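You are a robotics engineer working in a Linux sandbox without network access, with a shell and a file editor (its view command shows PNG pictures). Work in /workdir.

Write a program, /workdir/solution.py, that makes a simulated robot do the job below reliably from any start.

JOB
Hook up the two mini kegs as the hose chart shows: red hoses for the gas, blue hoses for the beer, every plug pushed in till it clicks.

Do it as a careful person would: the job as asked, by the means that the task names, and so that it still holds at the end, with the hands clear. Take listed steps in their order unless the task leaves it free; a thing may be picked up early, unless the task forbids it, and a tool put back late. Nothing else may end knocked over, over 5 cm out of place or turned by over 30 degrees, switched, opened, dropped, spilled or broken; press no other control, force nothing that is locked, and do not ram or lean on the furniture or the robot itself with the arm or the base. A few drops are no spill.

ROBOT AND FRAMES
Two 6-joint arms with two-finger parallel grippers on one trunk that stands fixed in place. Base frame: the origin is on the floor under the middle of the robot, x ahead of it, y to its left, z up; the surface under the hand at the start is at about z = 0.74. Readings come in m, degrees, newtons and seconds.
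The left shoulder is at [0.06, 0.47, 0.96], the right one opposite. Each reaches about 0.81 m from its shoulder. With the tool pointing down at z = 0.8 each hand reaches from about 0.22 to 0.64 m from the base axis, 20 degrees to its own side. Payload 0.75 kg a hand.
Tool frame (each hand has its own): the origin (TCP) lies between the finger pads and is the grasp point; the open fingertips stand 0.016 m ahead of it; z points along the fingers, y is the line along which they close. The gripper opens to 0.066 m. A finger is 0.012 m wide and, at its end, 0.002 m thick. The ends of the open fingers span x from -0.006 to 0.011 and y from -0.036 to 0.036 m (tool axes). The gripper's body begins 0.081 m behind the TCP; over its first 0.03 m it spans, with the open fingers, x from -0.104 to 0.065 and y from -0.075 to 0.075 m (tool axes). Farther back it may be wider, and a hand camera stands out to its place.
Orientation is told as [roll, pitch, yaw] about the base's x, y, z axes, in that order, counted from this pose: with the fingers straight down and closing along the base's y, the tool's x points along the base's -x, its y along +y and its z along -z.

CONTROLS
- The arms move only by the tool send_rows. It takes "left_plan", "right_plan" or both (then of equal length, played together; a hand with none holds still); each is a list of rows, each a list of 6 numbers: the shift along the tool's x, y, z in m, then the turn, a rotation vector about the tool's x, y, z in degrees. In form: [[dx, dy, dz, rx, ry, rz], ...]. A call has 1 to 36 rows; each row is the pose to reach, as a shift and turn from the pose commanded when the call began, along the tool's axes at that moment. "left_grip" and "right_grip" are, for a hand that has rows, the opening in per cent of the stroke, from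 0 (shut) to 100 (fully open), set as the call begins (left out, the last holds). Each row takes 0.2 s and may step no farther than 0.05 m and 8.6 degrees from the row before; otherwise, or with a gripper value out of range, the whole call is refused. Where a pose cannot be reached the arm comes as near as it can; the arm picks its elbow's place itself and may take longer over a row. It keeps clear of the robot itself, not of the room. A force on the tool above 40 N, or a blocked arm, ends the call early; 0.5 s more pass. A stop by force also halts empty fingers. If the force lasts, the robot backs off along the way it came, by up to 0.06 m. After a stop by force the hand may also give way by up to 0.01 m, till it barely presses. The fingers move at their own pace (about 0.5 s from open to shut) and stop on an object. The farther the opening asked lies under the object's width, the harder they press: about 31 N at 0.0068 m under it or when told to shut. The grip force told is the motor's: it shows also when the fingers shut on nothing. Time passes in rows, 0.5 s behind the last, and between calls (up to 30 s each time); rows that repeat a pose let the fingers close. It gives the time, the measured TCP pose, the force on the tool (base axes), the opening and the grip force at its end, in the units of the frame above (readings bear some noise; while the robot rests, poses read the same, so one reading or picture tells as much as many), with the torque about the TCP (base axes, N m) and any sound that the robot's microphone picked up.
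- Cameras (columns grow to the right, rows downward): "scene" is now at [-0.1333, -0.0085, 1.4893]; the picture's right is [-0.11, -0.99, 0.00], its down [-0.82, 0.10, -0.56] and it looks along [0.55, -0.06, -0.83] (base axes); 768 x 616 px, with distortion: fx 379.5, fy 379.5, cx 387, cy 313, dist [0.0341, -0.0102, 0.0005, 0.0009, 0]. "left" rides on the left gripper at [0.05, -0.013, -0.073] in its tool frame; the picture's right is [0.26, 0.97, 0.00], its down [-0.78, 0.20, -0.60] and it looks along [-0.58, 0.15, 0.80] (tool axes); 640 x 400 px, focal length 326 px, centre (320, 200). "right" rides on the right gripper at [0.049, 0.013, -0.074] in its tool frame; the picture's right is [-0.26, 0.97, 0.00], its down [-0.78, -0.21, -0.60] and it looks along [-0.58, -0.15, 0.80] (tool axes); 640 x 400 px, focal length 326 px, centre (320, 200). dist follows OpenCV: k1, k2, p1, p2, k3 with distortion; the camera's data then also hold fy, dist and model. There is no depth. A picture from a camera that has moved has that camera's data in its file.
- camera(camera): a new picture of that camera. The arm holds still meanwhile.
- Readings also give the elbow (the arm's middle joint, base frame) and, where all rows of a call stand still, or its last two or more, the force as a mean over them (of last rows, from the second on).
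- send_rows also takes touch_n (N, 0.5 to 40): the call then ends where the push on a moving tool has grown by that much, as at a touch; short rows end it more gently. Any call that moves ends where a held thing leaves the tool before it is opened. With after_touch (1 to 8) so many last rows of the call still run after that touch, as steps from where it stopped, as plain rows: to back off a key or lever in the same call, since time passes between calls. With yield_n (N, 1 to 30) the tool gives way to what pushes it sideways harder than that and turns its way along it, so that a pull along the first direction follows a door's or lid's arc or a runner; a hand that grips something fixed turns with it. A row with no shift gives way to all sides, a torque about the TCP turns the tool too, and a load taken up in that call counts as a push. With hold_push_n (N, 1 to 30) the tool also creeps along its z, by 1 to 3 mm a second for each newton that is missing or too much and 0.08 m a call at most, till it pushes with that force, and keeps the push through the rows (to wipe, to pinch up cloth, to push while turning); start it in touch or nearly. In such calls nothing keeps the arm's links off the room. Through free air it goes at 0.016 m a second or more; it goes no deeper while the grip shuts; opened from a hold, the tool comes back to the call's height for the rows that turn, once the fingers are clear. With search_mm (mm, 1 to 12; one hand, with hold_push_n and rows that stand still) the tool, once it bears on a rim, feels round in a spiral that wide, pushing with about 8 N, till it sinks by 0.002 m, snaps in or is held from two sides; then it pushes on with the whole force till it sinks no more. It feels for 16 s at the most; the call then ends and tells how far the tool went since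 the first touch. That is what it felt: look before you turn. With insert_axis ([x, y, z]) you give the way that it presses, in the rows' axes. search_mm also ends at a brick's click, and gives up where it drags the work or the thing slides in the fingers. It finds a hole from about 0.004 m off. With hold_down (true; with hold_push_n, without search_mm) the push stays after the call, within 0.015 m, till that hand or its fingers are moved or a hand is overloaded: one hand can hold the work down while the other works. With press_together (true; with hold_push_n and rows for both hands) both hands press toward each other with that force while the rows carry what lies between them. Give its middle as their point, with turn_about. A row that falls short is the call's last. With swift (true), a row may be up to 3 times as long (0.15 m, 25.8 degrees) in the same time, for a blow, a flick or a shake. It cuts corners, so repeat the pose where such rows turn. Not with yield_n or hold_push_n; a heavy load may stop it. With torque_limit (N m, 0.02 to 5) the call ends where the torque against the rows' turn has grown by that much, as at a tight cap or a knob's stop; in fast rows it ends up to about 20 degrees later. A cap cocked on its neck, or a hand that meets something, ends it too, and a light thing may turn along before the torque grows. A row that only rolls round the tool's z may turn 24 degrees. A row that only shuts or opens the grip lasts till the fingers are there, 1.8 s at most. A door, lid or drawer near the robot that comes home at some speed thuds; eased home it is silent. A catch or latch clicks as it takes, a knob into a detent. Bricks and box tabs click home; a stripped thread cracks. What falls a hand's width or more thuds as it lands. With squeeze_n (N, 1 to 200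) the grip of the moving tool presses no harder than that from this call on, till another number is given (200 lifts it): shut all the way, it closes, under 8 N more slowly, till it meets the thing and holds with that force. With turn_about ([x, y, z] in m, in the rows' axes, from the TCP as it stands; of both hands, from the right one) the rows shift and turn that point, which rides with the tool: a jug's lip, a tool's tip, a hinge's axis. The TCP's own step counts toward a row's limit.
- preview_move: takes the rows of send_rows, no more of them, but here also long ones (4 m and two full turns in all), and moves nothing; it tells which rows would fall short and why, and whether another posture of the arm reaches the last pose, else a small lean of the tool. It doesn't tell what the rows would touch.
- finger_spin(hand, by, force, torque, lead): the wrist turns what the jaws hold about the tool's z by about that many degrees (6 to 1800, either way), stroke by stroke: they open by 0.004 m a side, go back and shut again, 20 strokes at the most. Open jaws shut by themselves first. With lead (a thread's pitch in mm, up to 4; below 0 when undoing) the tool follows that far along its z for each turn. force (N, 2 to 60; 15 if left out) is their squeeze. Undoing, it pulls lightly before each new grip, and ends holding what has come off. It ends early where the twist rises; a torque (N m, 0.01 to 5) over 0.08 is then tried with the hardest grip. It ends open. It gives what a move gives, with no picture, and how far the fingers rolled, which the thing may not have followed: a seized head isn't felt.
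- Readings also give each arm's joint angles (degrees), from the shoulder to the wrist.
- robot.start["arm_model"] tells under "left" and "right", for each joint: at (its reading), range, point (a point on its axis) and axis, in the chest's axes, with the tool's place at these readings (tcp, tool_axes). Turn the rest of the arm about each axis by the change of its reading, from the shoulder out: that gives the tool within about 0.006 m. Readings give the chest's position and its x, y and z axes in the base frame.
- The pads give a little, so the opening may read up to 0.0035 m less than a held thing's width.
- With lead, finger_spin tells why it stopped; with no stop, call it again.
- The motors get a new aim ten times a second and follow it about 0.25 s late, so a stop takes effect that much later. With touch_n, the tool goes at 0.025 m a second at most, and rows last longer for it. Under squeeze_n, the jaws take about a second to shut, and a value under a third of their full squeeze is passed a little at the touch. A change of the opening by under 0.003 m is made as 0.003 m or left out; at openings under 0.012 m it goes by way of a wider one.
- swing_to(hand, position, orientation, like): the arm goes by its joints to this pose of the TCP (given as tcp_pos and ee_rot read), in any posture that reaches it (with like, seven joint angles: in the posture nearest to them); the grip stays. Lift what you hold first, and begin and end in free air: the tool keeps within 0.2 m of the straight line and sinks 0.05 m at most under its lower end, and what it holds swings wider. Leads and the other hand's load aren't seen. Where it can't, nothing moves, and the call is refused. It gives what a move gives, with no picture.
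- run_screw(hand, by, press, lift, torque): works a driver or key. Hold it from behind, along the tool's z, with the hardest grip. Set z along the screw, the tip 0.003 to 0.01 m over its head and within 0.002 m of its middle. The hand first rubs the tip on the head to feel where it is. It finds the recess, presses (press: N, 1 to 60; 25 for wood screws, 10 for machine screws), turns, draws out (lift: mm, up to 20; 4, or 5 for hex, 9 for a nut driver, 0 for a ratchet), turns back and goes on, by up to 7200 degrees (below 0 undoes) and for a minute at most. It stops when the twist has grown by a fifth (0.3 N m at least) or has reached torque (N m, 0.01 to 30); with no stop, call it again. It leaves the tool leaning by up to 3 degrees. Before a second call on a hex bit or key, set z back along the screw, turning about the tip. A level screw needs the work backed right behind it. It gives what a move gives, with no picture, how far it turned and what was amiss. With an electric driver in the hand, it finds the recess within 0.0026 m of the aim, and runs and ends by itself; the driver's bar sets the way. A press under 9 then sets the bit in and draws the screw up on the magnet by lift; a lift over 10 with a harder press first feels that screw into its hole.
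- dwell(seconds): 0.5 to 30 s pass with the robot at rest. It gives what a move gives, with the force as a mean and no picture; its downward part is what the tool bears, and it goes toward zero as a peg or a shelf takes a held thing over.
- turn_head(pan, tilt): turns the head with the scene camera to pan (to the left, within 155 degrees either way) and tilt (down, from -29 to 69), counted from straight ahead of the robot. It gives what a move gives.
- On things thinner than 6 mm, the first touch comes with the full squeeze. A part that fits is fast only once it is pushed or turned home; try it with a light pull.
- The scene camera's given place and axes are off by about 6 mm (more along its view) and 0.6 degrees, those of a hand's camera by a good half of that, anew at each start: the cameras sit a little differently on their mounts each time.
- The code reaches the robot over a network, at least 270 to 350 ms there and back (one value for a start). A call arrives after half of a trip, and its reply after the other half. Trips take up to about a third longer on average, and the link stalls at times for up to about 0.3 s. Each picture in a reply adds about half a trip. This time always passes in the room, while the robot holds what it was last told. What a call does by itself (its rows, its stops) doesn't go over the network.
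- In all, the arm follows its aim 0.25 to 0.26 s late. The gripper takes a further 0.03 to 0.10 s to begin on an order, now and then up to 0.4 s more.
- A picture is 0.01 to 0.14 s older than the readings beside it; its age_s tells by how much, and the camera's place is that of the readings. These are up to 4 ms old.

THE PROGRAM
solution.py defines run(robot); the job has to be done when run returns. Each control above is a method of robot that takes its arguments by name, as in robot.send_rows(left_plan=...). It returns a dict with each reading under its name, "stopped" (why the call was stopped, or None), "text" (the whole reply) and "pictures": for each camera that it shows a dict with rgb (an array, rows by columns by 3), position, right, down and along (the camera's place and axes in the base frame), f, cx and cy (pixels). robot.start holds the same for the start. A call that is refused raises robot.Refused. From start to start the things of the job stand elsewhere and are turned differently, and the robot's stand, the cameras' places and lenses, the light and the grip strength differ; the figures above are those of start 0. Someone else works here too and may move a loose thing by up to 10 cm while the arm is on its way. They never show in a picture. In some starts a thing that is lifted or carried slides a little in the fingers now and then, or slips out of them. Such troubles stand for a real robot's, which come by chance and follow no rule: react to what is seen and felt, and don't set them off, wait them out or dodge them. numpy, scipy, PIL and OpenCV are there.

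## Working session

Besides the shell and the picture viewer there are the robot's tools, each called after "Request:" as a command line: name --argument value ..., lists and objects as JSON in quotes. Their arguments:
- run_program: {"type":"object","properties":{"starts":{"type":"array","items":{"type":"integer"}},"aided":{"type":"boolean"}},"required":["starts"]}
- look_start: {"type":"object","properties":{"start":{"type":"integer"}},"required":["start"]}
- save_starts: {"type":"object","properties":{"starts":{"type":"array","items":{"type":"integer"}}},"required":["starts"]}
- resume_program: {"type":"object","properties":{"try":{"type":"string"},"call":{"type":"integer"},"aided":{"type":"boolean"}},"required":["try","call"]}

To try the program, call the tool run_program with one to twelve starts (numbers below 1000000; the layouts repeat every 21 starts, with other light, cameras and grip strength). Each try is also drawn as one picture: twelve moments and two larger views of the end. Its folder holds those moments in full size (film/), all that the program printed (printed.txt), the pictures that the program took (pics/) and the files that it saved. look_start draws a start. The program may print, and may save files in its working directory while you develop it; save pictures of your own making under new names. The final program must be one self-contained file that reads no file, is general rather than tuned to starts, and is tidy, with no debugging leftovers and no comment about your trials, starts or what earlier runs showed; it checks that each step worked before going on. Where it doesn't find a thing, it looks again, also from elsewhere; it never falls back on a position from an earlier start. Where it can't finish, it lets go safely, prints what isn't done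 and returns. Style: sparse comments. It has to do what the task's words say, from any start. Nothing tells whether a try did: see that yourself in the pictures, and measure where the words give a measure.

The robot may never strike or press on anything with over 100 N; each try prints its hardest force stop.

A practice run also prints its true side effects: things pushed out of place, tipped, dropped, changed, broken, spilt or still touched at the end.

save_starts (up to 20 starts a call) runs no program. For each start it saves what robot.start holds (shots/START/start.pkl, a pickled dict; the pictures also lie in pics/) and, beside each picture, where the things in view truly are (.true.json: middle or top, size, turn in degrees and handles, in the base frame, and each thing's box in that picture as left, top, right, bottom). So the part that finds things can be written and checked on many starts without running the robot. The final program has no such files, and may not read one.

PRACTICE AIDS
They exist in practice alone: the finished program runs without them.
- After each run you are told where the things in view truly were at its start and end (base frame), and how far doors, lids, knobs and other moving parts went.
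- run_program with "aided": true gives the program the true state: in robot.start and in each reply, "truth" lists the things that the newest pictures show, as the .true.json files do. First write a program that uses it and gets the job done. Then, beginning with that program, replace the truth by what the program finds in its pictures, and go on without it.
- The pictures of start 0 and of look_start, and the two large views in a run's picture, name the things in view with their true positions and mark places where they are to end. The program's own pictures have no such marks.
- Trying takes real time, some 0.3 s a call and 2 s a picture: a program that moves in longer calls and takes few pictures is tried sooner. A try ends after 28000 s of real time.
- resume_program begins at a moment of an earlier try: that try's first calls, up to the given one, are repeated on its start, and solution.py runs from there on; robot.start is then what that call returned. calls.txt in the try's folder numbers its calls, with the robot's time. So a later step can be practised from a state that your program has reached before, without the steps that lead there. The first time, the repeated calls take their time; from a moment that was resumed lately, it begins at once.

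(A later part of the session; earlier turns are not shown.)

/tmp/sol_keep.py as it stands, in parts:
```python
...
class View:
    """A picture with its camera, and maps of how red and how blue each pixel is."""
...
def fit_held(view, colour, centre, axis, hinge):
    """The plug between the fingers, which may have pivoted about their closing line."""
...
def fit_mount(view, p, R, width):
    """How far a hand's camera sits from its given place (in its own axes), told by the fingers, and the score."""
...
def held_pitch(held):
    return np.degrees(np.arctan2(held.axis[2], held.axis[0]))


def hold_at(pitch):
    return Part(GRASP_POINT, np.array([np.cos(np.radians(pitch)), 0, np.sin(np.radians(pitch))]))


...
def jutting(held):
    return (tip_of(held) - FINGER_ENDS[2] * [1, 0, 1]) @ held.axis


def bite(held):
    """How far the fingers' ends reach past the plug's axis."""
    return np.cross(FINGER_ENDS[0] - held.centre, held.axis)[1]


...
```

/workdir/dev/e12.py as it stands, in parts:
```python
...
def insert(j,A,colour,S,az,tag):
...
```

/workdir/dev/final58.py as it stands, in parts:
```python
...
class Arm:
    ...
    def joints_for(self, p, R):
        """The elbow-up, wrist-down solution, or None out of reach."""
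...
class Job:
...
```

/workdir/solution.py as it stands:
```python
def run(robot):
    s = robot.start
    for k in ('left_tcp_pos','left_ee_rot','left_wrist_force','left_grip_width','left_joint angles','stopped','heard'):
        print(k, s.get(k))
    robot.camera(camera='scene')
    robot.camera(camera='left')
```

View /workdir/v/m.png

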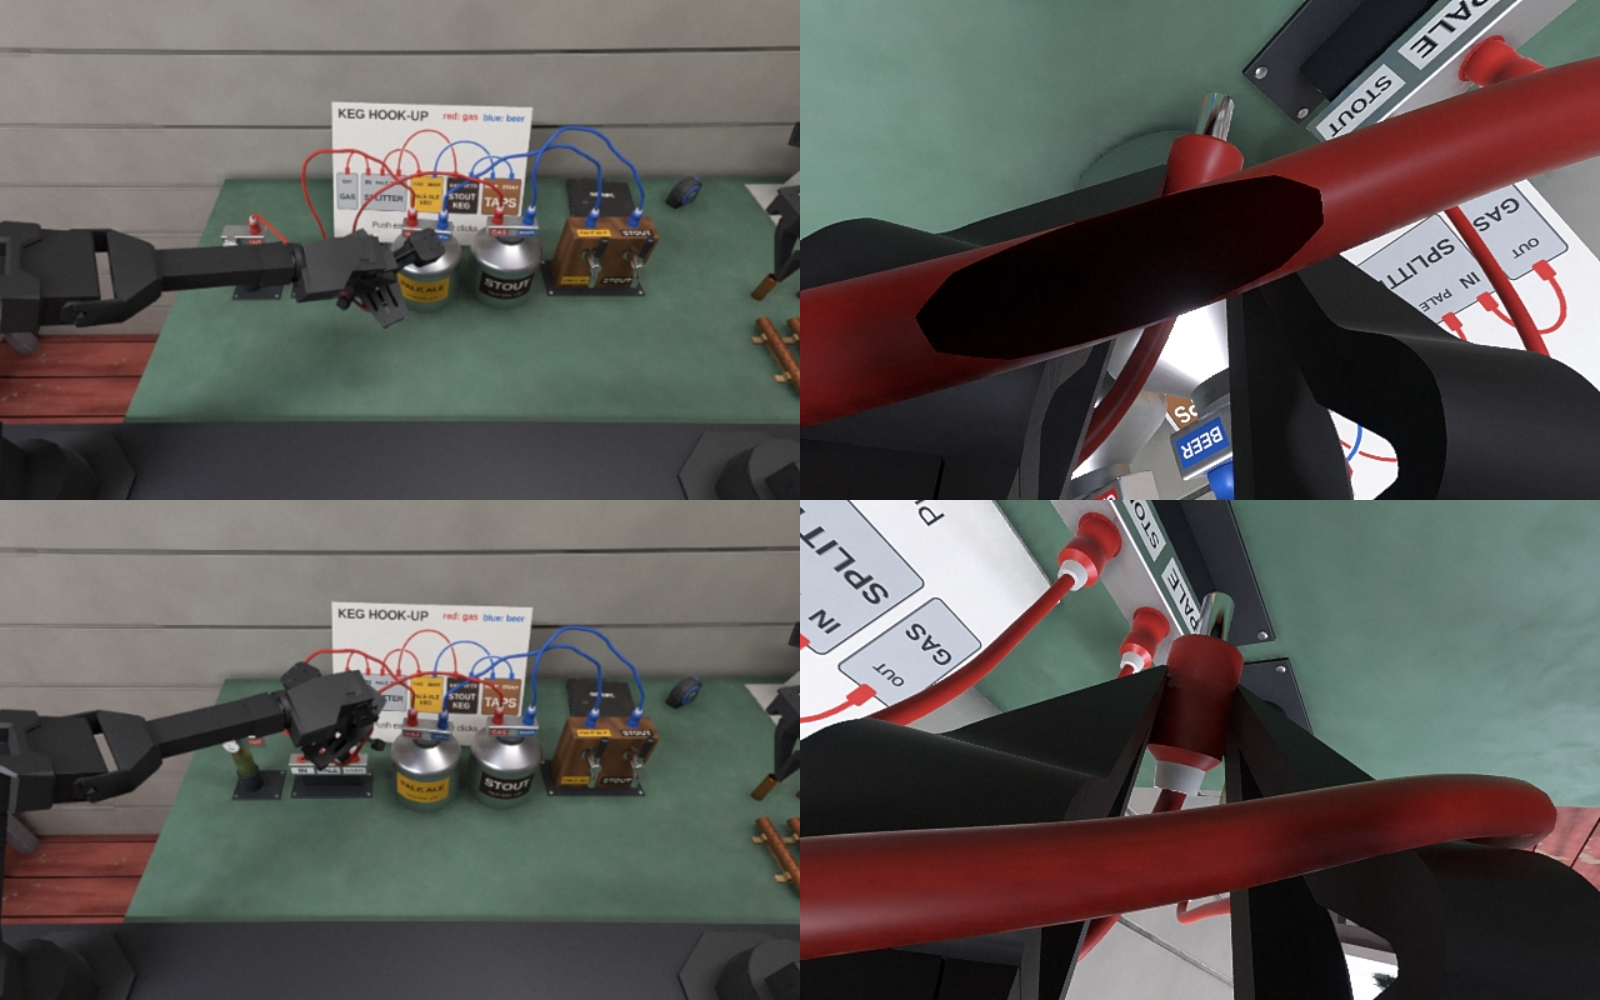

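```bash
cd /workdir; cp /tmp/sol_keep.py solution.py; cat dev/p_room.py | grep -v '#D$'; sed -n 262,283p dev/p_job.py; cat runs/058_start2114/pics/584_left.json | head -c 700; python3 -c "
import pickle;s=pickle.load(open('shots/0/start.pkl','rb'));print(s['arm_model']['left']['range'],s['arm_model']['right']['range'])"
```

```text
# ---------------------------------------------------------------- planning

# The hand as boxes in tool axes (x from, x to, y from, y to, z from, z to): fingers, rail, camera, mount, wrist.
HAND = 0.001 * np.array([(-9, 15, -19, 19, -12, 13), (-17, 23, -28, 28, -35, -12), (-28, 30, -45, 45, -81, -35),
                         (-23, 23, -75, 75, -105, -81), (23, 66, -27, 1, -100, -62), (-96, -23, -21, 21, -135, -90),
                         (-105, -96, -21, 21, -125, -110), (-40, 40, -42, 42, -245, -105)]).reshape(-1, 3, 2)
HAND_CORNERS = np.array([corner for box in HAND[2:] for corner in itertools.product(*box)])
FINGER_ENDS = np.array([[x, y, 0.016] for x in (-0.002, 0.008) for y in (-0.017, 0.017)])
LUMP = np.array([-0.09, 0, -0.115])
GRASP_POINT = np.array([0.002, 0, 0.009])
PITCH = 43  # A held plug's angle from the tool's x towards its z.
AZIMUTHS = np.radians(np.arange(-104, 105, 4))
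LOOKOUTS = (-0.27, -0.18, 0.22), (-0.24, 0.42, 0.22), (-0.24, 0.45, 0.28), (-0.27, -0.24, 0.28)


def beads(radius, *points):
    """Balls (x, y, z, radius) along a line of points."""
    rows = [np.linspace(a, b, int(norm(b - a) / radius) + 2) for a, b in zip(points, points[1:])]
    return np.pad(np.vstack(rows), ((0, 0), (0, 1)), constant_values=radius)


def hose_beads(a, b):
    """Balls along the likely course of a hose between two plugs."""
    t = np.linspace(0, 1, 30)[:, None]
    start, end = a.centre - 0.02 * a.axis, b.centre - 0.02 * b.axis
    curves = [(1 - t) ** 2 * (1 + 2 * t) * start + t ** 2 * (3 - 2 * t) * end
              - 3 * h * t * (1 - t) * ((1 - t) * a.axis + t * b.axis) for h in np.arange(0.04, 0.3, 0.02)]
    curve = min(curves, key=lambda c: abs(norm(np.diff(c, axis=0)).sum() - HOSE_LENGTH))
    return np.pad(curve, ((0, 0), (0, 1)), constant_values=0.004)


def seated(socket):
    return Part(socket + 0.0145 * UP, -UP)


def equipment_beads(sockets, filled):
    outlet, inlet, _, last, *kegs, pale, stout = [sockets[name] for name in SOCKETS]
    rows = [beads(0.018, outlet + [0, -0.005, -0.018], outlet + [0, 0.05, -0.018], outlet + [-0.02, 0.05, -0.018]),
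            beads(0.02, outlet + [0, 0.04, -0.03], outlet + [0, 0.04, -0.15])]
    rows += [beads(0.019, inlet + [0, 0.012, -z], last + [0, -0.012, -z]) for z in (0.018, 0.055)]
    for gas, beer in (kegs[:2], kegs[2:]):
        middle = (gas + beer) / 2
        rows += [beads(0.017, gas - 0.015 * UP, beer - 0.015 * UP),
                 beads(0.066, middle - 0.078 * UP, middle - 0.18 * UP)]
    rows += [beads(0.02, pale + [x, 0.02, -z], stout + [x, -0.02, -z])
             for x, z in ((0, 0.019), (-0.022, 0.019), (-0.022, 0.06), (-0.022, 0.11))]
    for tap in (pale, stout):
        rows += [beads(0.019, tap + [-0.0725, 0, 0.02], tap + [-0.0725, 0, -0.03]),
                 beads(0.013, tap + [-0.045, 0, -0.045], tap + [-0.075, 0, -0.045], tap + [-0.09, 0, -0.08])]
    rows += [beads(0.01, sockets[name] + 0.008 * UP, sockets[name] + 0.03 * UP) for name in filled]
    return np.vstack(rows)


class Room:
    """What one arm has to keep clear of: the equipment, the robot's own front, and if it can the hoses."""

    def __init__(self, arm, hard, hoses, shift):
        self.arm = arm
        own = [beads(0.03, np.array([0.143, -0.56, z]), np.array([0.143, 0.56, z])) for z in (0.79, 0.842)]
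        self.hard, self.hoses = np.vstack([hard + [*shift, 0], *own]), [hose + [*shift, 0] for hose in hoses]
        self.boxes = HAND.copy()
        self.boxes[:, 1] = np.sort(HAND[:, 1] * arm.left)

    def gap(self, balls, p, R, first_box=0):
        local, boxes = ((balls[:, :3] - p) @ R)[:, None], self.boxes[first_box:]
        out = np.maximum(boxes[..., 0] - local, local - boxes[..., 1])
        return (norm(np.maximum(out, 0)) + np.minimum(out.max(-1), 0) - balls[:, 3:]).min()

    def cost(self, p, R, margin=0.03, first_box=0, weight=12):
        cost = self.arm.strain(p, R)
        if np.isfinite(cost):
            cost += weight * max(0, 1 - self.gap(self.hard, p, R, first_box) / margin) ** 2
            cost += sum(0.6 * np.clip(1 - self.gap(hose, p, R, 2) / 0.015, 0, 1.8) ** 2 for hose in self.hoses)
        return cost

    def grasp(self, plug, pitch=PITCH, near=None, leeway=0.3):
        """The best grasp of a plug as (cost, p, R), if possible within the leeway (radians) of a given orientation."""
        centre, axis = plug[:2]
        rear = max(0, -axis[2])
        floor = centre[2] - max(0.009 + 0.01 * rear, 0.003 + TIP * rear)
        top = across(axis)[1] * -1
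        best = np.inf, np.inf, None, None
        tilts = [*np.arange(pitch, 30, -4), min(pitch, 20), 8, -10]
        for roll, tilt in itertools.product(np.arange(-180, 180, 12), tilts):
            over = rot(axis * np.radians(roll)) @ top
            z = axis * np.sin(np.radians(tilt)) - over * np.cos(np.radians(tilt))
            y = np.cross(axis, over)
            R = np.column_stack([np.cross(y, z), y, z])
            p = centre - R @ GRASP_POINT
            lift = max(0, floor - 0.0005 - p[2] - (FINGER_ENDS @ R[2]).min())
            if lift > 0.0055 * max(over[2], 0) or p[2] + (HAND_CORNERS @ R[2]).min() < floor + 0.002:
                continue
            p = p + over * lift / max(over[2], 0.1)
            cost = (lift / 0.002) ** 2 + min(((tilt - pitch) / 5) ** 2, 7.5 + abs(tilt - pitch) / 40)
            cost += 0.8 * (1 - over[2]) + 3 * R[2, 1] ** 2
            change = 0 if near is None else (norm(rotvec(R @ near.T)) / leeway) ** 2
            if cost + change < best[0]:
                cost += self.cost(p, R, 0.026, weight=42) + 0.3 * self.cost(*backed(p, R, 0.1), 0.04)
                cost += 35 * max(0, 1 - self.gap(self.hard, *backed(p, R, 0.05)) / 0.02) ** 2
                best = min(best, (cost + change, cost, p, R), key=first)
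        return best[1:]

    def insertion(self, socket, held):
        """The cost of plugging in with the hand facing along each of the azimuths."""
        costs = 0.5 * (AZIMUTHS - bearing(socket - self.arm.shoulder)) ** 2
        for i, azimuth in enumerate(AZIMUTHS):
            R = upright(held, azimuth)
            costs[i] += self.cost(*holding(held, socket - 0.009 * UP, R), 0.022, 1)
            if np.isfinite(costs[i]):
                costs[i] += 0.3 * self.cost(*holding(held, socket + 0.01 * UP, R), 0.022, 1)
                costs[i] += 0.3 * min(self.cost(*lookout(socket, azimuth, self.arm, 1)), 8)
        return (costs + ndimage.maximum_filter1d(np.where(np.isfinite(costs), costs, 0), 5)) / 2

    def best_pitch(self, socket):
        """The pitch to hold a plug at for this socket, and the cost of each azimuth. A flatter hand reaches farther."""
        options = []
        for pitch in (PITCH, PITCH - 4, PITCH - 8):
            costs = self.insertion(socket, hold_at(pitch - 3)) + (PITCH - pitch) ** 2 / 30
            farther = socket + 0.01 * unit((socket - self.arm.shoulder) * [1, 1, 0])
            costs += 6 * np.isinf(self.insertion(farther, hold_at(pitch + 1)))
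            options.append((costs.min(), pitch, costs))
            if costs.min() < 3:
                break
        return min(options, key=first)[1:]

    def route(self, poses, low):
        """The poses, bent upward or towards the robot where they come too close to something."""
        bump = np.sqrt(np.abs(np.sin(np.pi * np.arange(1, len(poses) + 1) / len(poses))))
        options = []
        for back, up in itertools.product((0, 0.05, 0.1), (0, 0.05, 0.1, 0.16)):
            path = [(p + k * np.array([-back, 0, up]), R) for (p, R), k in zip(poses, bump)]
            detour = 2 * back + (35 if low else 2) * up
            options.append((np.mean([self.cost(*pose, 0.05) for pose in path]) + detour, path))
            if options[0][0] < 0.1:
                break
        return min(options, key=first)


def fouling(way):
    """The cost, for each azimuth, of the hand's body pushing aside a hose that arches this way."""
    return np.maximum(0, (np.degrees(np.sign(way[1]) * (bearing(way) - AZIMUTHS)) - 115) / 20) ** 2


def hoisting(arm, held, start, end):
    """A pose between two in which a loose hose, drawn along its own length, hangs well clear of the bench."""
    tail, options = -unit(start[1] @ held.axis * [1, 1, 0]), []
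    turns = [R for _, R in carry_path(start, held, end)]
    for clear, share, along in itertools.product((0.17, 0.14, 0.11, 0.08), (0.4, 0.6, 0.8, 1), np.arange(-3, 4) * 0.06):
        R = turns[int(share * (len(turns) - 1))]
        hose = -R @ held.axis
        tip = np.array([0.37 - 0.1 * hose[0], (start[0] + along * tail)[1], BENCH + 0.45 - 0.1 * hose[2] + clear])
        pose = holding(held, tip, R)
        options.append((((0.17 - clear) / 0.035) ** 2 + share + 4 * norm(tip - end[0]) + arm.strain(*pose), pose))
    options = [(cost + 5 * sum(any(np.isinf(arm.strain(*step)) for step in carry_path(a, held, b))
                               for a, b in ((start, pose), (pose, end))), pose)
               for cost, pose in sorted(options, key=first)[:25]]
    return min([(25, end), *options], key=first)[1]


def dangling(arm, held, spot):
    """How to hold a hose so that its far plug dangles a little beyond the spot, as (cost, pose)."""
    way, best = unit(spot.axis * [1, 1, 0]), (np.inf, None)
    for short, swing in itertools.product((0, 0.025, 0.055, 0.095, 0.145, 0.2), (0, -0.3, 0.3, -0.6, 0.6)):
        lean, place = rot(UP * swing) @ way, (spot.centre + (0.045 - short) * way) * [1, 1, 0]
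        least = 30 * short + (short / 0.05) ** 2 + 2 * lean[0] ** 2 + swing ** 2 + 100 * max(0, 0.305 - place[0])
        for azimuth, cost in zip(AZIMUTHS[::3], (least + 2 * fouling(lean) + 0.5 * AZIMUTHS ** 2)[::3]):
            if cost < best[0]:
                R = rot(np.cross(UP, lean) * np.pi / 4) @ upright(held, azimuth)
                pose = holding(held, place - 0.13 * lean + (BENCH + 0.385) * UP, R)
                best = min(best, (cost + arm.strain(*pose), pose), key=first)
    return best


def backed(p, R, distance):
    return p + R @ [0.2 * distance, 0, -distance], R


def facing(azimuth, dip):
    """The tool pointing that way and that far below level, with its camera underneath."""
    z = level(azimuth) * np.cos(dip) - UP * np.sin(dip)
    y = level(azimuth + np.pi / 2)
    return np.column_stack([np.cross(y, z), y, z])


def upright(held, azimuth, up=UP):
    R = facing(azimuth, np.radians(held_pitch(held)))
    return turn_onto(R @ held.axis, -up) @ R


def held_pitch(held):
    return np.degrees(np.arctan2(held.axis[2], held.axis[0]))


def hold_at(pitch):
    return Part(GRASP_POINT, np.array([np.cos(np.radians(pitch)), 0, np.sin(np.radians(pitch))]))


def nose_down(way, socket):
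    """The axis of a plug on the bench that is tipped forward by its hose, which arches down from the socket."""
    dip = 0.23 + 3 * (socket[2] - SPLITTER_TOP)
    return way * np.cos(dip) - UP * np.sin(dip)


def headed(plug, azimuth, limit=np.pi):
    return plug._replace(axis=rot(UP * np.clip(wrapped(azimuth - bearing(plug.axis)), -limit, limit)) @ plug.axis)


def tip_of(plug):
    return plug.centre + TIP * plug.axis


def jutting(held):
    return (tip_of(held) - FINGER_ENDS[2] * [1, 0, 1]) @ held.axis


def bite(held):
    """How far the fingers' ends reach past the plug's axis."""
    return np.cross(FINGER_ENDS[0] - held.centre, held.axis)[1]


def holding(held, tip, R):
    return tip - R @ tip_of(held), R


def laying(centre, azimuth, pitch, grasp_point=GRASP_POINT):
    """The pose of a hand that holds a level plug at this place, with its tip pointing that way."""
    R = facing(azimuth + np.pi, np.radians(90 + pitch))
    return centre - R @ grasp_point, R


def lookout(socket, azimuth, arm, view):
    """A pose whose camera sees the socket past the fingers and the held plug."""
    slope, aside, distance = LOOKOUTS[view]
    R = facing(azimuth, np.radians(43))
    return socket - R @ ([0.05, -0.013 * arm.left, -0.073] + distance * unit([slope, aside * arm.left, 1])), R


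def peeking(arm, held, ring, azimuth, height, beyond, aside=0.0):
    """A pose with the plug upright and this high over the ring, whose camera sees the ring just past the tip."""
    mark = tip_of(held) + beyond * held.axis + [0, aside, 0]
    ray, R = mark - arm.eye, upright(held, azimuth, ring.axis)
    return ring.centre - R @ (mark + ray * (height - beyond) / (ray @ held.axis)), R


def carry_path(start, held, end):
    """Poses between two, such that the hose stays on its side of the hand instead of swinging over it."""
    def described(p, R):
        hose = -R @ held.axis
        azimuth = bearing((turn_onto(hose, UP) @ R)[:, 2])
        return np.r_[p + R @ tip_of(held), azimuth, wrapped(bearing(hose) - azimuth), np.radians(angle(hose, UP))]

    a, b = described(*start), described(*end)
    if b[5] < 0.35:
        limit = max(abs(a[4]), 2.0)
        b[4] = np.clip(a[4] + a[3] - b[3], -limit, limit)
    n = int(max(norm(b[:3] - a[:3]) / 0.02, np.abs(b[3:] - a[3:]).max() / 0.07)) + 1
    steps = [(x[:3], rot(level(x[3] + x[4] + np.pi / 2) * x[5]) @ upright(held, x[3]))
             for x in np.linspace(a, b, n + 1)[1:]]
    rest = rotvec(end[1] @ steps[-1][1].T)
    return [holding(held, tip, rot(rest * (i + 1) / n) @ R) for i, (tip, R) in enumerate(steps)]
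            arm.nudge(*peeking(arm, self.held, ring, azimuth, max(0.006 + beyond, 0.009), beyond, aside), 0.01)
            seen = self.sight_ring(arm, ring, 0.007, 0.025)
            if seen is not None:
                settled, ring = norm(seen.centre - ring.centre) < 0.0055 and seen.score > 0.6, seen
                if settled:
                    return ring
        return None

    # Handling a plug

    def heading(self, arm, plug, anchor):
        """Which way the hand is to face: a little askew where the hose arches, so that the lump passes beside it."""
        own = bearing(plug.axis)
        if anchor is None:
            return own
        curl = wrapped(own - bearing(plug.centre - self.sockets[anchor]))
        askew = own + np.copysign(max(0.12, 0.28 - abs(curl) / 7), curl)
        room = self.room(arm, self.anchored(anchor, plug))
        return min((askew, own), key=lambda way: room.grasp(headed(plug, way), self.pitch)[0] + 4 * (way == own))

    def pick(self, arm, plug, anchor, plugs):
        """Closes in on one of the plugs look by look, grasps it and lifts it."""
{"position": [0.3946, 0.0119, 0.9077], "right": [-0.7535, -0.5936, -0.2826], "down": [-0.6496, 0.7384, 0.1814], "along": [0.1009, 0.3203, -0.9419], "f": 325.8, "cx": 320.0, "cy": 200.0, "age_s": 0.041}[[-175.0, 175.0], [-104.0, 70.0], [0.0, 0.0], [2.0, 178.0], [-175.0, 175.0], [-105.0, 126.0], [-175.0, 175.0]] [[-175.0, 175.0], [-104.0, 70.0], [0.0, 0.0], [2.0, 178.0], [-175.0, 175.0], [-105.0, 126.0], [-175.0, 175.0]]
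```

```bash
cd /workdir; cmp solution.py dev/final58.py && echo same; cat > /tmp/q.py <<'EOF'
import sys, json, pickle, glob, numpy as np
sys.path.insert(0,'/workdir')
import solution as S
st=pickle.load(open('/workdir/shots/14/start.pkl','rb'))
class Rb: start=st
job=S.Job(Rb())
def pose_of(f):
    side='left' if 'left' in f else 'right'
    arm=job.arms[side=='right']
    pic=st['pictures'][side]
    C0=np.column_stack([pic['right'],pic['down'],pic['along']]); p0,R0=arm.pose
    j=json.load(open(f)); C=np.column_stack([j['right'],j['down'],j['along']])
    R=C@C0.T@R0
    u,_,vt=np.linalg.svd(R); R=u@vt
    p=np.array(j['position'])-R@arm.eye
    return arm,p,R
if __name__=='__main__':
  for f in sorted(glob.glob(f'/workdir/runs/{sys.argv[1]}/pics/*t.json')):
    n=int(f.split('/')[-1][:3])
    if int(sys.argv[2])<=n<=int(sys.argv[3]):
        arm,p,R=pose_of(f); q=arm.joints_for(p,R)
        print(n,arm.side,p.round(3),None if q is None else np.degrees(q).round(0))
EOF
python3 /tmp/q.py 058_start2114 560 640
```

```text
same
563 left [0.383 0.103 0.861] [ 45.  25.  96.  12.  45. 142.]
570 left [0.351 0.041 0.854] [ 59.  26.  98. -14.  32. 151.]
573 left [0.354 0.025 0.857] [  64.   30.   91.  -30.   41. -168.]
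575 left [0.376 0.027 0.811] [  61.   36.   91.  -35.   34. -163.]
577 left [0.389 0.028 0.784] [  60.   40.   90.  -38.   31. -161.]
579 left [0.397 0.028 0.772] [  59.   42.   89.  -38.   30. -162.]
581 left [0.401 0.028 0.764] [  59.   44.   88.  -38.   29. -161.]
584 left [0.406 0.038 0.823] [  57.   36.   89.  -32.   34. -169.]
601 left [0.287 0.125 0.852] [ 45.  25. 101.  28.  63. 119.]
603 left [0.276 0.176 0.855] [ 35.  11. 131.  63.  42.  79.]
605 left [0.268 0.153 0.808] [ 37.  21. 132.  83.  40.  57.]
607 left [0.269 0.136 0.785] [ 39.  27. 129.  88.  39.  53.]
609 left [0.266 0.128 0.772] [ 40.  30. 128.  95.  40.  47.]
611 left [0.267 0.125 0.765] [ 41.  31. 127.  94.  39.  48.]
614 left [0.276 0.13  0.823] [ 39.  21. 127.  80.  40.  64.]
617 left [0.407 0.251 0.909] [ 50.   7. 127. -70.  41. 111.]
619 left [0.471 0.18  0.887] [ 50.  23. 107. -70.  42. 111.]
621 left [0.506 0.216 0.869] [ 43.  26. 108. -77.  36. 113.]
623 left [0.519 0.218 0.867] [ 41.  27. 105. -75.  36. 109.]
630 left [0.519 0.217 0.852] [ 41.  29. 105. -77.  35. 113.]
635 left [0.52  0.217 0.85 ] [ 40.  29. 105. -73.  33. 110.]
```

```bash
cd /workdir; cat > /tmp/q2.py <<'EOF'
import sys; sys.path.insert(0,'/tmp')
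from q import *
import os
for run in sorted(glob.glob('/workdir/runs/04[3-9]_*')+glob.glob('/workdir/runs/05[0-8]_*')):
    out=[]; last=None
    for f in sorted(glob.glob(run+'/pics/*t.json'),key=lambda f:int(os.path.basename(f).split('_')[0])):
        n=int(os.path.basename(f).split('_')[0])
        try: arm,p,R=pose_of(f)
        except Exception as e: continue
        q=arm.joints_for(p,R)
        if q is None: continue
        q=np.degrees(q)
        if p[2]<0.775 and q[5]<-75 and (last is None or n>last+8):
            out.append((n,arm.side[0],*q[[0,3,5]].round(0).astype(int).tolist())); last=n
    if out: print(os.path.basename(run),out)
EOF
python3 /tmp/q2.py; sed -n 305,335p runs/058_start2101/calls.txt | awk '{printf "%s:%s:%s ", $1,$2,substr($4,1,4)}'
```

```text
058_start2101 [(354, 'l', -3, 13, -91)]
058_start2114 [(579, 'l', 59, -38, -162)]
305:665.9:send 306:666.2:came 307:668.1:send 308:668.4:came 309:670.2:send 310:670.6:came 311:672.4:send 312:672.7:came 313:674.3:send 314:674.6:came 315:677.0:send 316:679.4:send 317:679.7:came 318:682.6:send 319:685.4:send 320:686.8:send 321:690.5:send 322:691.8:send 323:694.3:send 324:694.6:came 325:696.2:send 326:698.6:send 327:701.3:send 328:703.9:send 329:705.3:send 330:706.9:send 331:709.7:send 332:713.8:send 333:714.0:came 334:723.4:send 335:723.8:came 
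```

```bash
cd /workdir; sed -n 266,304p runs/058_start2101/calls.txt | awk '{printf "%s:%s:%s ", $1,$2,substr($4,1,4)}'; cat > solution.py <<'EOF'
def run(robot):
    s = robot.start
    for k in ('right_tcp_pos','right_ee_rot','right_grip_width','right_joint angles'):
        print(k, s.get(k))
    robot.camera(camera='scene')
    robot.camera(camera='right')
EOF
```

```text
266:565.7:send 267:566.0:came 268:577.6:send 269:577.9:came 270:580.0:send 271:580.3:came 272:582.1:send 273:582.4:came 274:584.2:send 275:584.5:came 276:586.3:send 277:586.6:came 278:588.4:send 279:590.8:send 280:591.1:came 281:593.6:send 282:596.4:send 283:597.8:send 284:601.4:send 285:602.8:send 286:605.2:send 287:605.5:came 288:614.0:send 289:617.1:send 290:618.9:send 291:621.3:send 292:624.6:send 293:624.9:came 294:626.6:send 295:629.0:send 296:634.7:send 297:637.3:send 298:638.9:send 299:640.5:send 300:643.3:send 301:650.8:send 302:651.1:came 303:660.8:send 304:661.1:came 
```

Request:
resume_program --try "058_start2101" --call 293

```text
start 2101: the program ran to its end; ended at 626 s after 2 calls; force stops 0; side effects: kl red hose3 a is still touched; picture: runs/061_start2101/film.png
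truly, at the start (base frame, m): red gas hose middle [0.42, 0.116, 0.745]; red plug middle [0.443, 0.356, 0.749], turned 167.0 degrees; red plug middle [0.392, -0.123, 0.749], turned -99.0 degrees; red gas hose middle [0.383, 0.006, 0.744]; red plug middle [0.339, 0.243, 0.749], turned -174.0 degrees; red plug middle [0.417, -0.233, 0.749], turned -178.0 degrees; red gas hose middle [0.272, -0.065, 0.746]; red plug middle [0.245, 0.172, 0.749], turned -169.0 degrees; red plug middle [0.23, -0.294, 0.749], turned -117.0 degrees; blue beer hose middle [0.333, -0.185, 0.744]; blue plug middle [0.316, 0.055, 0.749], turned -177.0 degrees; blue plug middle [0.317, -0.425, 0.749], turned 163.0 degrees; blue beer hose middle [0.285, -0.238, 0.745]; blue plug middle [0.296, 0.002, 0.749], turned -96.0 degrees; blue plug middle [0.28, -0.479, 0.749], turned 173.0 degrees; pale ale tap handle middle [0.478, -0.355, 0.895], turned to 0.0 degrees (shut 0.0, open 35.0)
truly, at the end (base frame, m): red gas hose middle [0.464, 0.225, 0.744]; red plug middle [0.436, 0.463, 0.749], turned -174.0 degrees; red plug middle [0.436, -0.011, 0.749], turned 163.0 degrees; red gas hose middle [0.527, 0.112, 0.995]; red plug middle [0.506, 0.0, 0.933], turned -13.0 degrees; red plug middle [0.52, 0.155, 0.832], turned -178.0 degrees; red gas hose middle [0.482, 0.022, 0.933]; red plug middle [0.441, -0.101, 0.992], turned 87.0 degrees; red plug middle [0.417, 0.149, 0.756], turned -2.0 degrees; blue beer hose middle [0.551, -0.324, 1.035]; blue plug middle [0.526, -0.23, 0.933], turned 131.0 degrees; blue beer hose middle [0.54, -0.198, 1.015]; blue plug middle [0.516, -0.055, 0.933], turned 147.0 degrees; blue plug middle [0.548, -0.355, 0.9], turned -96.0 degrees; pale ale keg middle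 [0.511, -0.028, 0.831], turned -79.0 degrees; stout keg middle [0.528, -0.202, 0.831], turned -94.0 degrees
truly, parts that move: pale ale tap handle turns from 0 (shut) to 35 (open) degrees: 0 at the start, 0 to 0 on the way, 0 at the end; stout tap handle turns from 0 (shut) to 35 (open) degrees: 0 at the start, 0 to 0 on the way, 0 at the end
right_tcp_pos [0.4384, -0.0962, 1.012]
right_ee_rot [0.0, -46.7, -0.4]
right_grip_width 0.0163
right_joint angles [58.1, 18.4, 0.0, 86.4, -47.5, 57.2, 78.9]
```

Request:
resume_program --try "058_start2101" --call 297

```text
start 2101: the program ran to its end; ended at 638 s after 2 calls; force stops 0; side effects: kl red hose3 a is still touched; picture: runs/062_start2101/film.png
truly, at the start (base frame, m): red gas hose middle [0.42, 0.116, 0.745]; red plug middle [0.443, 0.356, 0.749], turned 167.0 degrees; red plug middle [0.392, -0.123, 0.749], turned -99.0 degrees; red gas hose middle [0.383, 0.006, 0.744]; red plug middle [0.339, 0.243, 0.749], turned -174.0 degrees; red plug middle [0.417, -0.233, 0.749], turned -178.0 degrees; red gas hose middle [0.272, -0.065, 0.746]; red plug middle [0.245, 0.172, 0.749], turned -169.0 degrees; red plug middle [0.23, -0.294, 0.749], turned -117.0 degrees; blue beer hose middle [0.333, -0.185, 0.744]; blue plug middle [0.316, 0.055, 0.749], turned -177.0 degrees; blue plug middle [0.317, -0.425, 0.749], turned 163.0 degrees; blue beer hose middle [0.285, -0.238, 0.745]; blue plug middle [0.296, 0.002, 0.749], turned -96.0 degrees; blue plug middle [0.28, -0.479, 0.749], turned 173.0 degrees; pale ale tap handle middle [0.478, -0.355, 0.895], turned to 0.0 degrees (shut 0.0, open 35.0)
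truly, at the end (base frame, m): red gas hose middle [0.465, 0.225, 0.744]; red plug middle [0.436, 0.463, 0.749], turned -173.0 degrees; red gas hose middle [0.525, 0.113, 0.995]; red plug middle [0.506, 0.0, 0.933], turned -13.0 degrees; red plug middle [0.52, 0.155, 0.832], turned -178.0 degrees; red gas hose middle [0.4, 0.069, 0.75]; red plug middle [0.302, 0.139, 0.761], turned -5.0 degrees; red plug middle [0.458, 0.237, 0.749], turned 7.0 degrees; blue beer hose middle [0.551, -0.324, 1.035]; blue plug middle [0.526, -0.23, 0.933], turned 131.0 degrees; blue plug middle [0.548, -0.435, 0.9], turned -105.0 degrees; blue beer hose middle [0.54, -0.198, 1.015]; blue plug middle [0.516, -0.055, 0.933], turned 147.0 degrees; blue plug middle [0.548, -0.355, 0.9], turned -96.0 degrees; pale ale keg middle [0.511, -0.028, 0.831], turned -79.0 degrees; stout keg middle [0.528, -0.202, 0.831], turned -94.0 degrees
truly, parts that move: pale ale tap handle turns from 0 (shut) to 35 (open) degrees: 0 at the start, 0 to 0 on the way, 0 at the end
right_tcp_pos [0.2984, 0.1281, 0.7661]
right_ee_rot [13.4, 24.9, -84.2]
right_grip_width 0.0163
right_joint angles [68.6, 56.1, 0.0, 60.8, -1.8, 35.0, 157.0]
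```

```bash
cd /workdir; cp dev/final58.py solution.py; python3 -c "
import cv2,glob,numpy as np
fs=[sorted(glob.glob(f'runs/{r}_start2101/pics/*{c}.png'))[-1] for r in ('061','062') for c in ('scene','right')]
ims=[cv2.resize(cv2.imread(f)[100:500,64:704] if 'scene' in f else cv2.imread(f),(800,500)) for f in fs]
cv2.imwrite('v/m.png',np.vstack([np.hstack(ims[:2]),np.hstack(ims[2:])]))"
```

```text
(no output)
```

View /workdir/v/m.png

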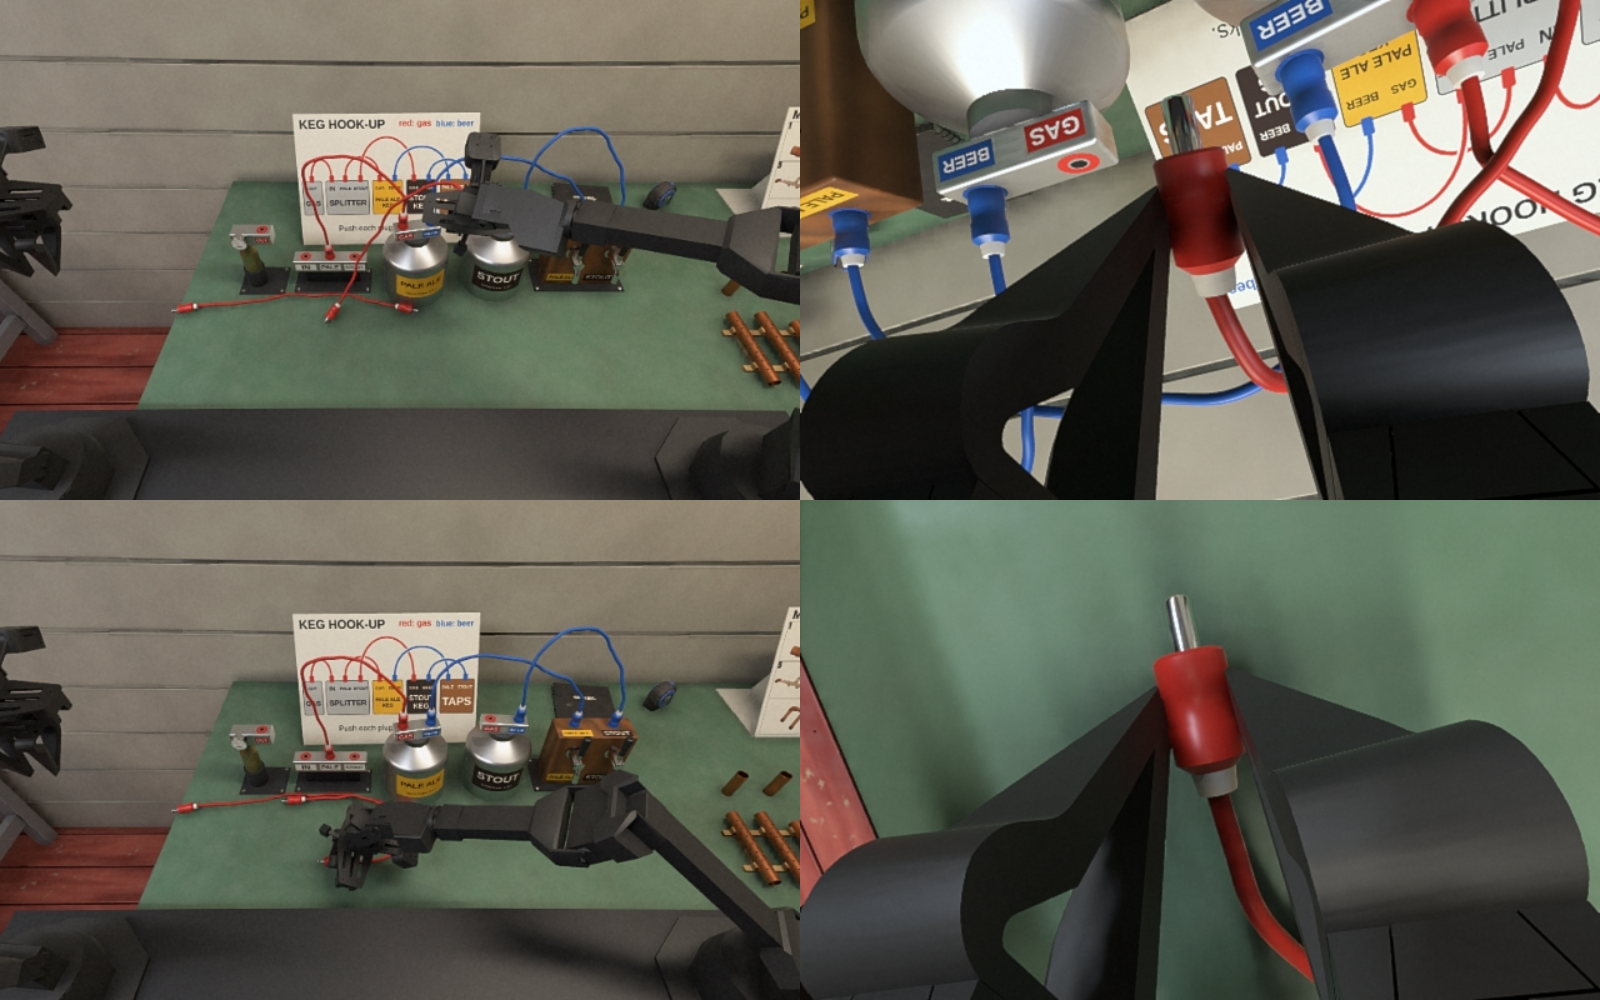

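```bash
cd /workdir; cat > /tmp/q3.py <<'EOF'
import sys; sys.path.insert(0,'/tmp')
from q import *
import cv2, os
def pic(f):
    j=json.load(open(f)); j['rgb']=cv2.imread(f[:-4]+'png')[:,:,::-1].copy(); return j
def held_seq(run,nums,colour='red'):
    fs={int(os.path.basename(f).split('_')[0]):f for f in glob.glob(f'/workdir/runs/{run}/pics/*t.json')}
    side='left' if 'left' in fs[nums[0]] else 'right'
    cal=[fs[n] for n in sorted(fs) if side in fs[n] and 0<n<12]
    fits=[]
    for f in cal:
        arm,p,R=pose_of(f); fits.append(S.fit_mount(S.View(pic(f),np.zeros(3)),p,R,0.066))
    mount=max(fits,key=lambda f:f[1])[0]
    held=S.hold_at(40)
    for n in nums:
        arm,p,R=pose_of(fs[n]); view=S.View(pic(fs[n]),mount)
        fit=S.fit_held(view,colour,p+R@held.centre,R@held.axis,R[:,1])
        held=S.Part((fit.centre-p)@R,fit.axis@R,fit.score)
        print(run,n,'pitch %.1f jut %.1f bite %.1f score %.2f'%(S.held_pitch(held),1000*S.jutting(held),1000*S.bite(held),fit.score),(held.centre*1000).round(1))
if __name__=='__main__':
    held_seq('058_start2101',[320,328,334]); held_seq('058_start2101',[359,367]); held_seq('058_start2101',[389,396]);held_seq('058_start2101',[434,437])
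EOF
python3 /tmp/q3.py; grep -c badly runs/04[89]_*/printed.txt runs/058_*/printed.txt | grep -v ':0'; cat runs/04[89]_*/printed.txt runs/058_*/printed.txt | sort | uniq -c | sort -rn | cut -c1-120
```

```text
058_start2101 320 pitch 23.2 jut 19.4 bite 5.0 score 0.82 [ 0.5  0.2 11.6]
058_start2101 328 pitch 27.4 jut 19.2 bite 5.1 score 0.82 [ 0.4  0.2 11.5]
058_start2101 334 pitch 25.8 jut 19.3 bite 5.4 score 0.82 [ 0.6  0.3 11.2]
058_start2101 359 pitch -10.1 jut 24.0 bite 7.2 score 0.75 [ 2.5 -0.5  7.9]
058_start2101 367 pitch 21.0 jut 20.0 bite 13.4 score 0.78 [ 4.  -0.3  4. ]
058_start2101 389 pitch 42.1 jut 19.8 bite 8.9 score 0.75 [ 3.4 -0.3  8.8]
058_start2101 396 pitch 42.2 jut 19.8 bite 9.0 score 0.86 [ 3.4 -0.3  8.8]
058_start2101 434 pitch 43.6 jut 20.2 bite 8.2 score 0.85 [3.3 0.1 9.7]
058_start2101 437 pitch 43.2 jut 20.2 bite 8.4 score 0.80 [3.4 0.2 9.5]
runs/048_start106/printed.txt:1
runs/048_start107/printed.txt:1
runs/048_start109/printed.txt:1
runs/048_start111/printed.txt:1
runs/049_start424242/printed.txt:1
runs/058_start2101/printed.txt:2
runs/058_start2114/printed.txt:1
     35 All five hoses are plugged in.
     17 Trying again: no loose red hose was found within reach
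      8 Trying again: the plug sits badly in the fingers
      8 Trying again: a plug is not where it was
      4 Trying again: the fingers missed the hose
      3 Trying again: there is no room to grasp a plug
      3 Trying again: the right arm was stopped: stopped in row 6 (right hand): the held thing left the tool; the comman
      2 Trying again: the right arm was stopped: stopped in row 7 (right hand): the held thing left the tool; the comman
      2 Trying again: the right arm was stopped: row 2 (row 2: joint 6 at its end (1 is at the shoulder); short by 0.012
      2 Trying again: the right arm was stopped: row 1 (row 1: joint 6 at its end (1 is at the shoulder); short by 0.013
      2 Trying again: the right arm was stopped: row 1 (row 1: joint 6 at its end (1 is at the shoulder); short by 0.012
      2 Trying again: the right arm was stopped: row 1 (row 1: joint 4 at its end (1 is at the shoulder); short by 0.005
      2 Trying again: the left arm was stopped: stopped in row 6 (left hand): the held thing left the tool; the commande
      2 Trying again: the left arm was stopped: stopped in row 5 (left hand): the held thing left the tool; the commande
      1 Trying again: the right arm was stopped: stopped in row 5 (right hand): the held thing left the tool; the comman
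      1 Trying again: the right arm was stopped: row 23 (row 23: joint 4 at its end (1 is at the shoulder); short by 0.0
      1 Trying again: the right arm was stopped: row 2 (row 2: joint 6 at its end (1 is at the shoulder); short by 0.013
      1 Trying again: the right arm was stopped: row 2 (row 2: joint 6 at its end (1 is at the shoulder); short by 0.011
      1 Trying again: the right arm was stopped: row 2 (row 2: joint 6 at its end (1 is at the shoulder); short by 0.011
      1 Trying again: the right arm was stopped: row 2 (row 2: joint 6 at its end (1 is at the shoulder); short by 0.005
      1 Trying again: the right arm was stopped: row 2 (row 2: joint 4 at its end (1 is at the shoulder); short by 0.021
      1 Trying again: the right arm was stopped: row 1 (row 1: joint 6 at its end (1 is at the shoulder); short by 0.011
      1 Trying again: the right arm was stopped: row 1 (row 1: joint 6 at its end (1 is at the shoulder); short by 0.01 
      1 Trying again: the right arm was stopped: row 1 (row 1: joint 4 at its end (1 is at the shoulder); short by 0.021
      1 Trying again: the right arm was stopped: row 1 (row 1: joint 4 at its end (1 is at the shoulder); short by 0.007
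      1 Trying again: the right arm was stopped: row 1 (row 1: joint 4 at its end (1 is at the shoulder); short by 0.006
      1 Trying again: the left arm was stopped: stopped in row 8 (left hand): the held thing left the tool; the commande
      1 Trying again: the left arm was stopped: stopped in row 8 (left hand): the force on the tool passed its limit at 
      1 Trying again: the left arm was stopped: stopped in row 3 (left hand): the held thing left the tool; the commande
      1 Trying again: the left arm was stopped: stopped in row 24 (left hand): the force on the tool passed its limit at
      1 Trying again: the left arm was stopped: stopped in row 15 (left hand): the force on the tool passed its limit at
      1 Trying again: the left arm was stopped: row 4 (row 4: joint 6 at its end (1 is at the shoulder); short by 0.005 
      1 Trying again: the fingers did not close on the plug alone
      1 Not plugged in: regulator OUT, splitter IN
      1 Giving up: the hose from regulator OUT to splitter IN could not be connected
```

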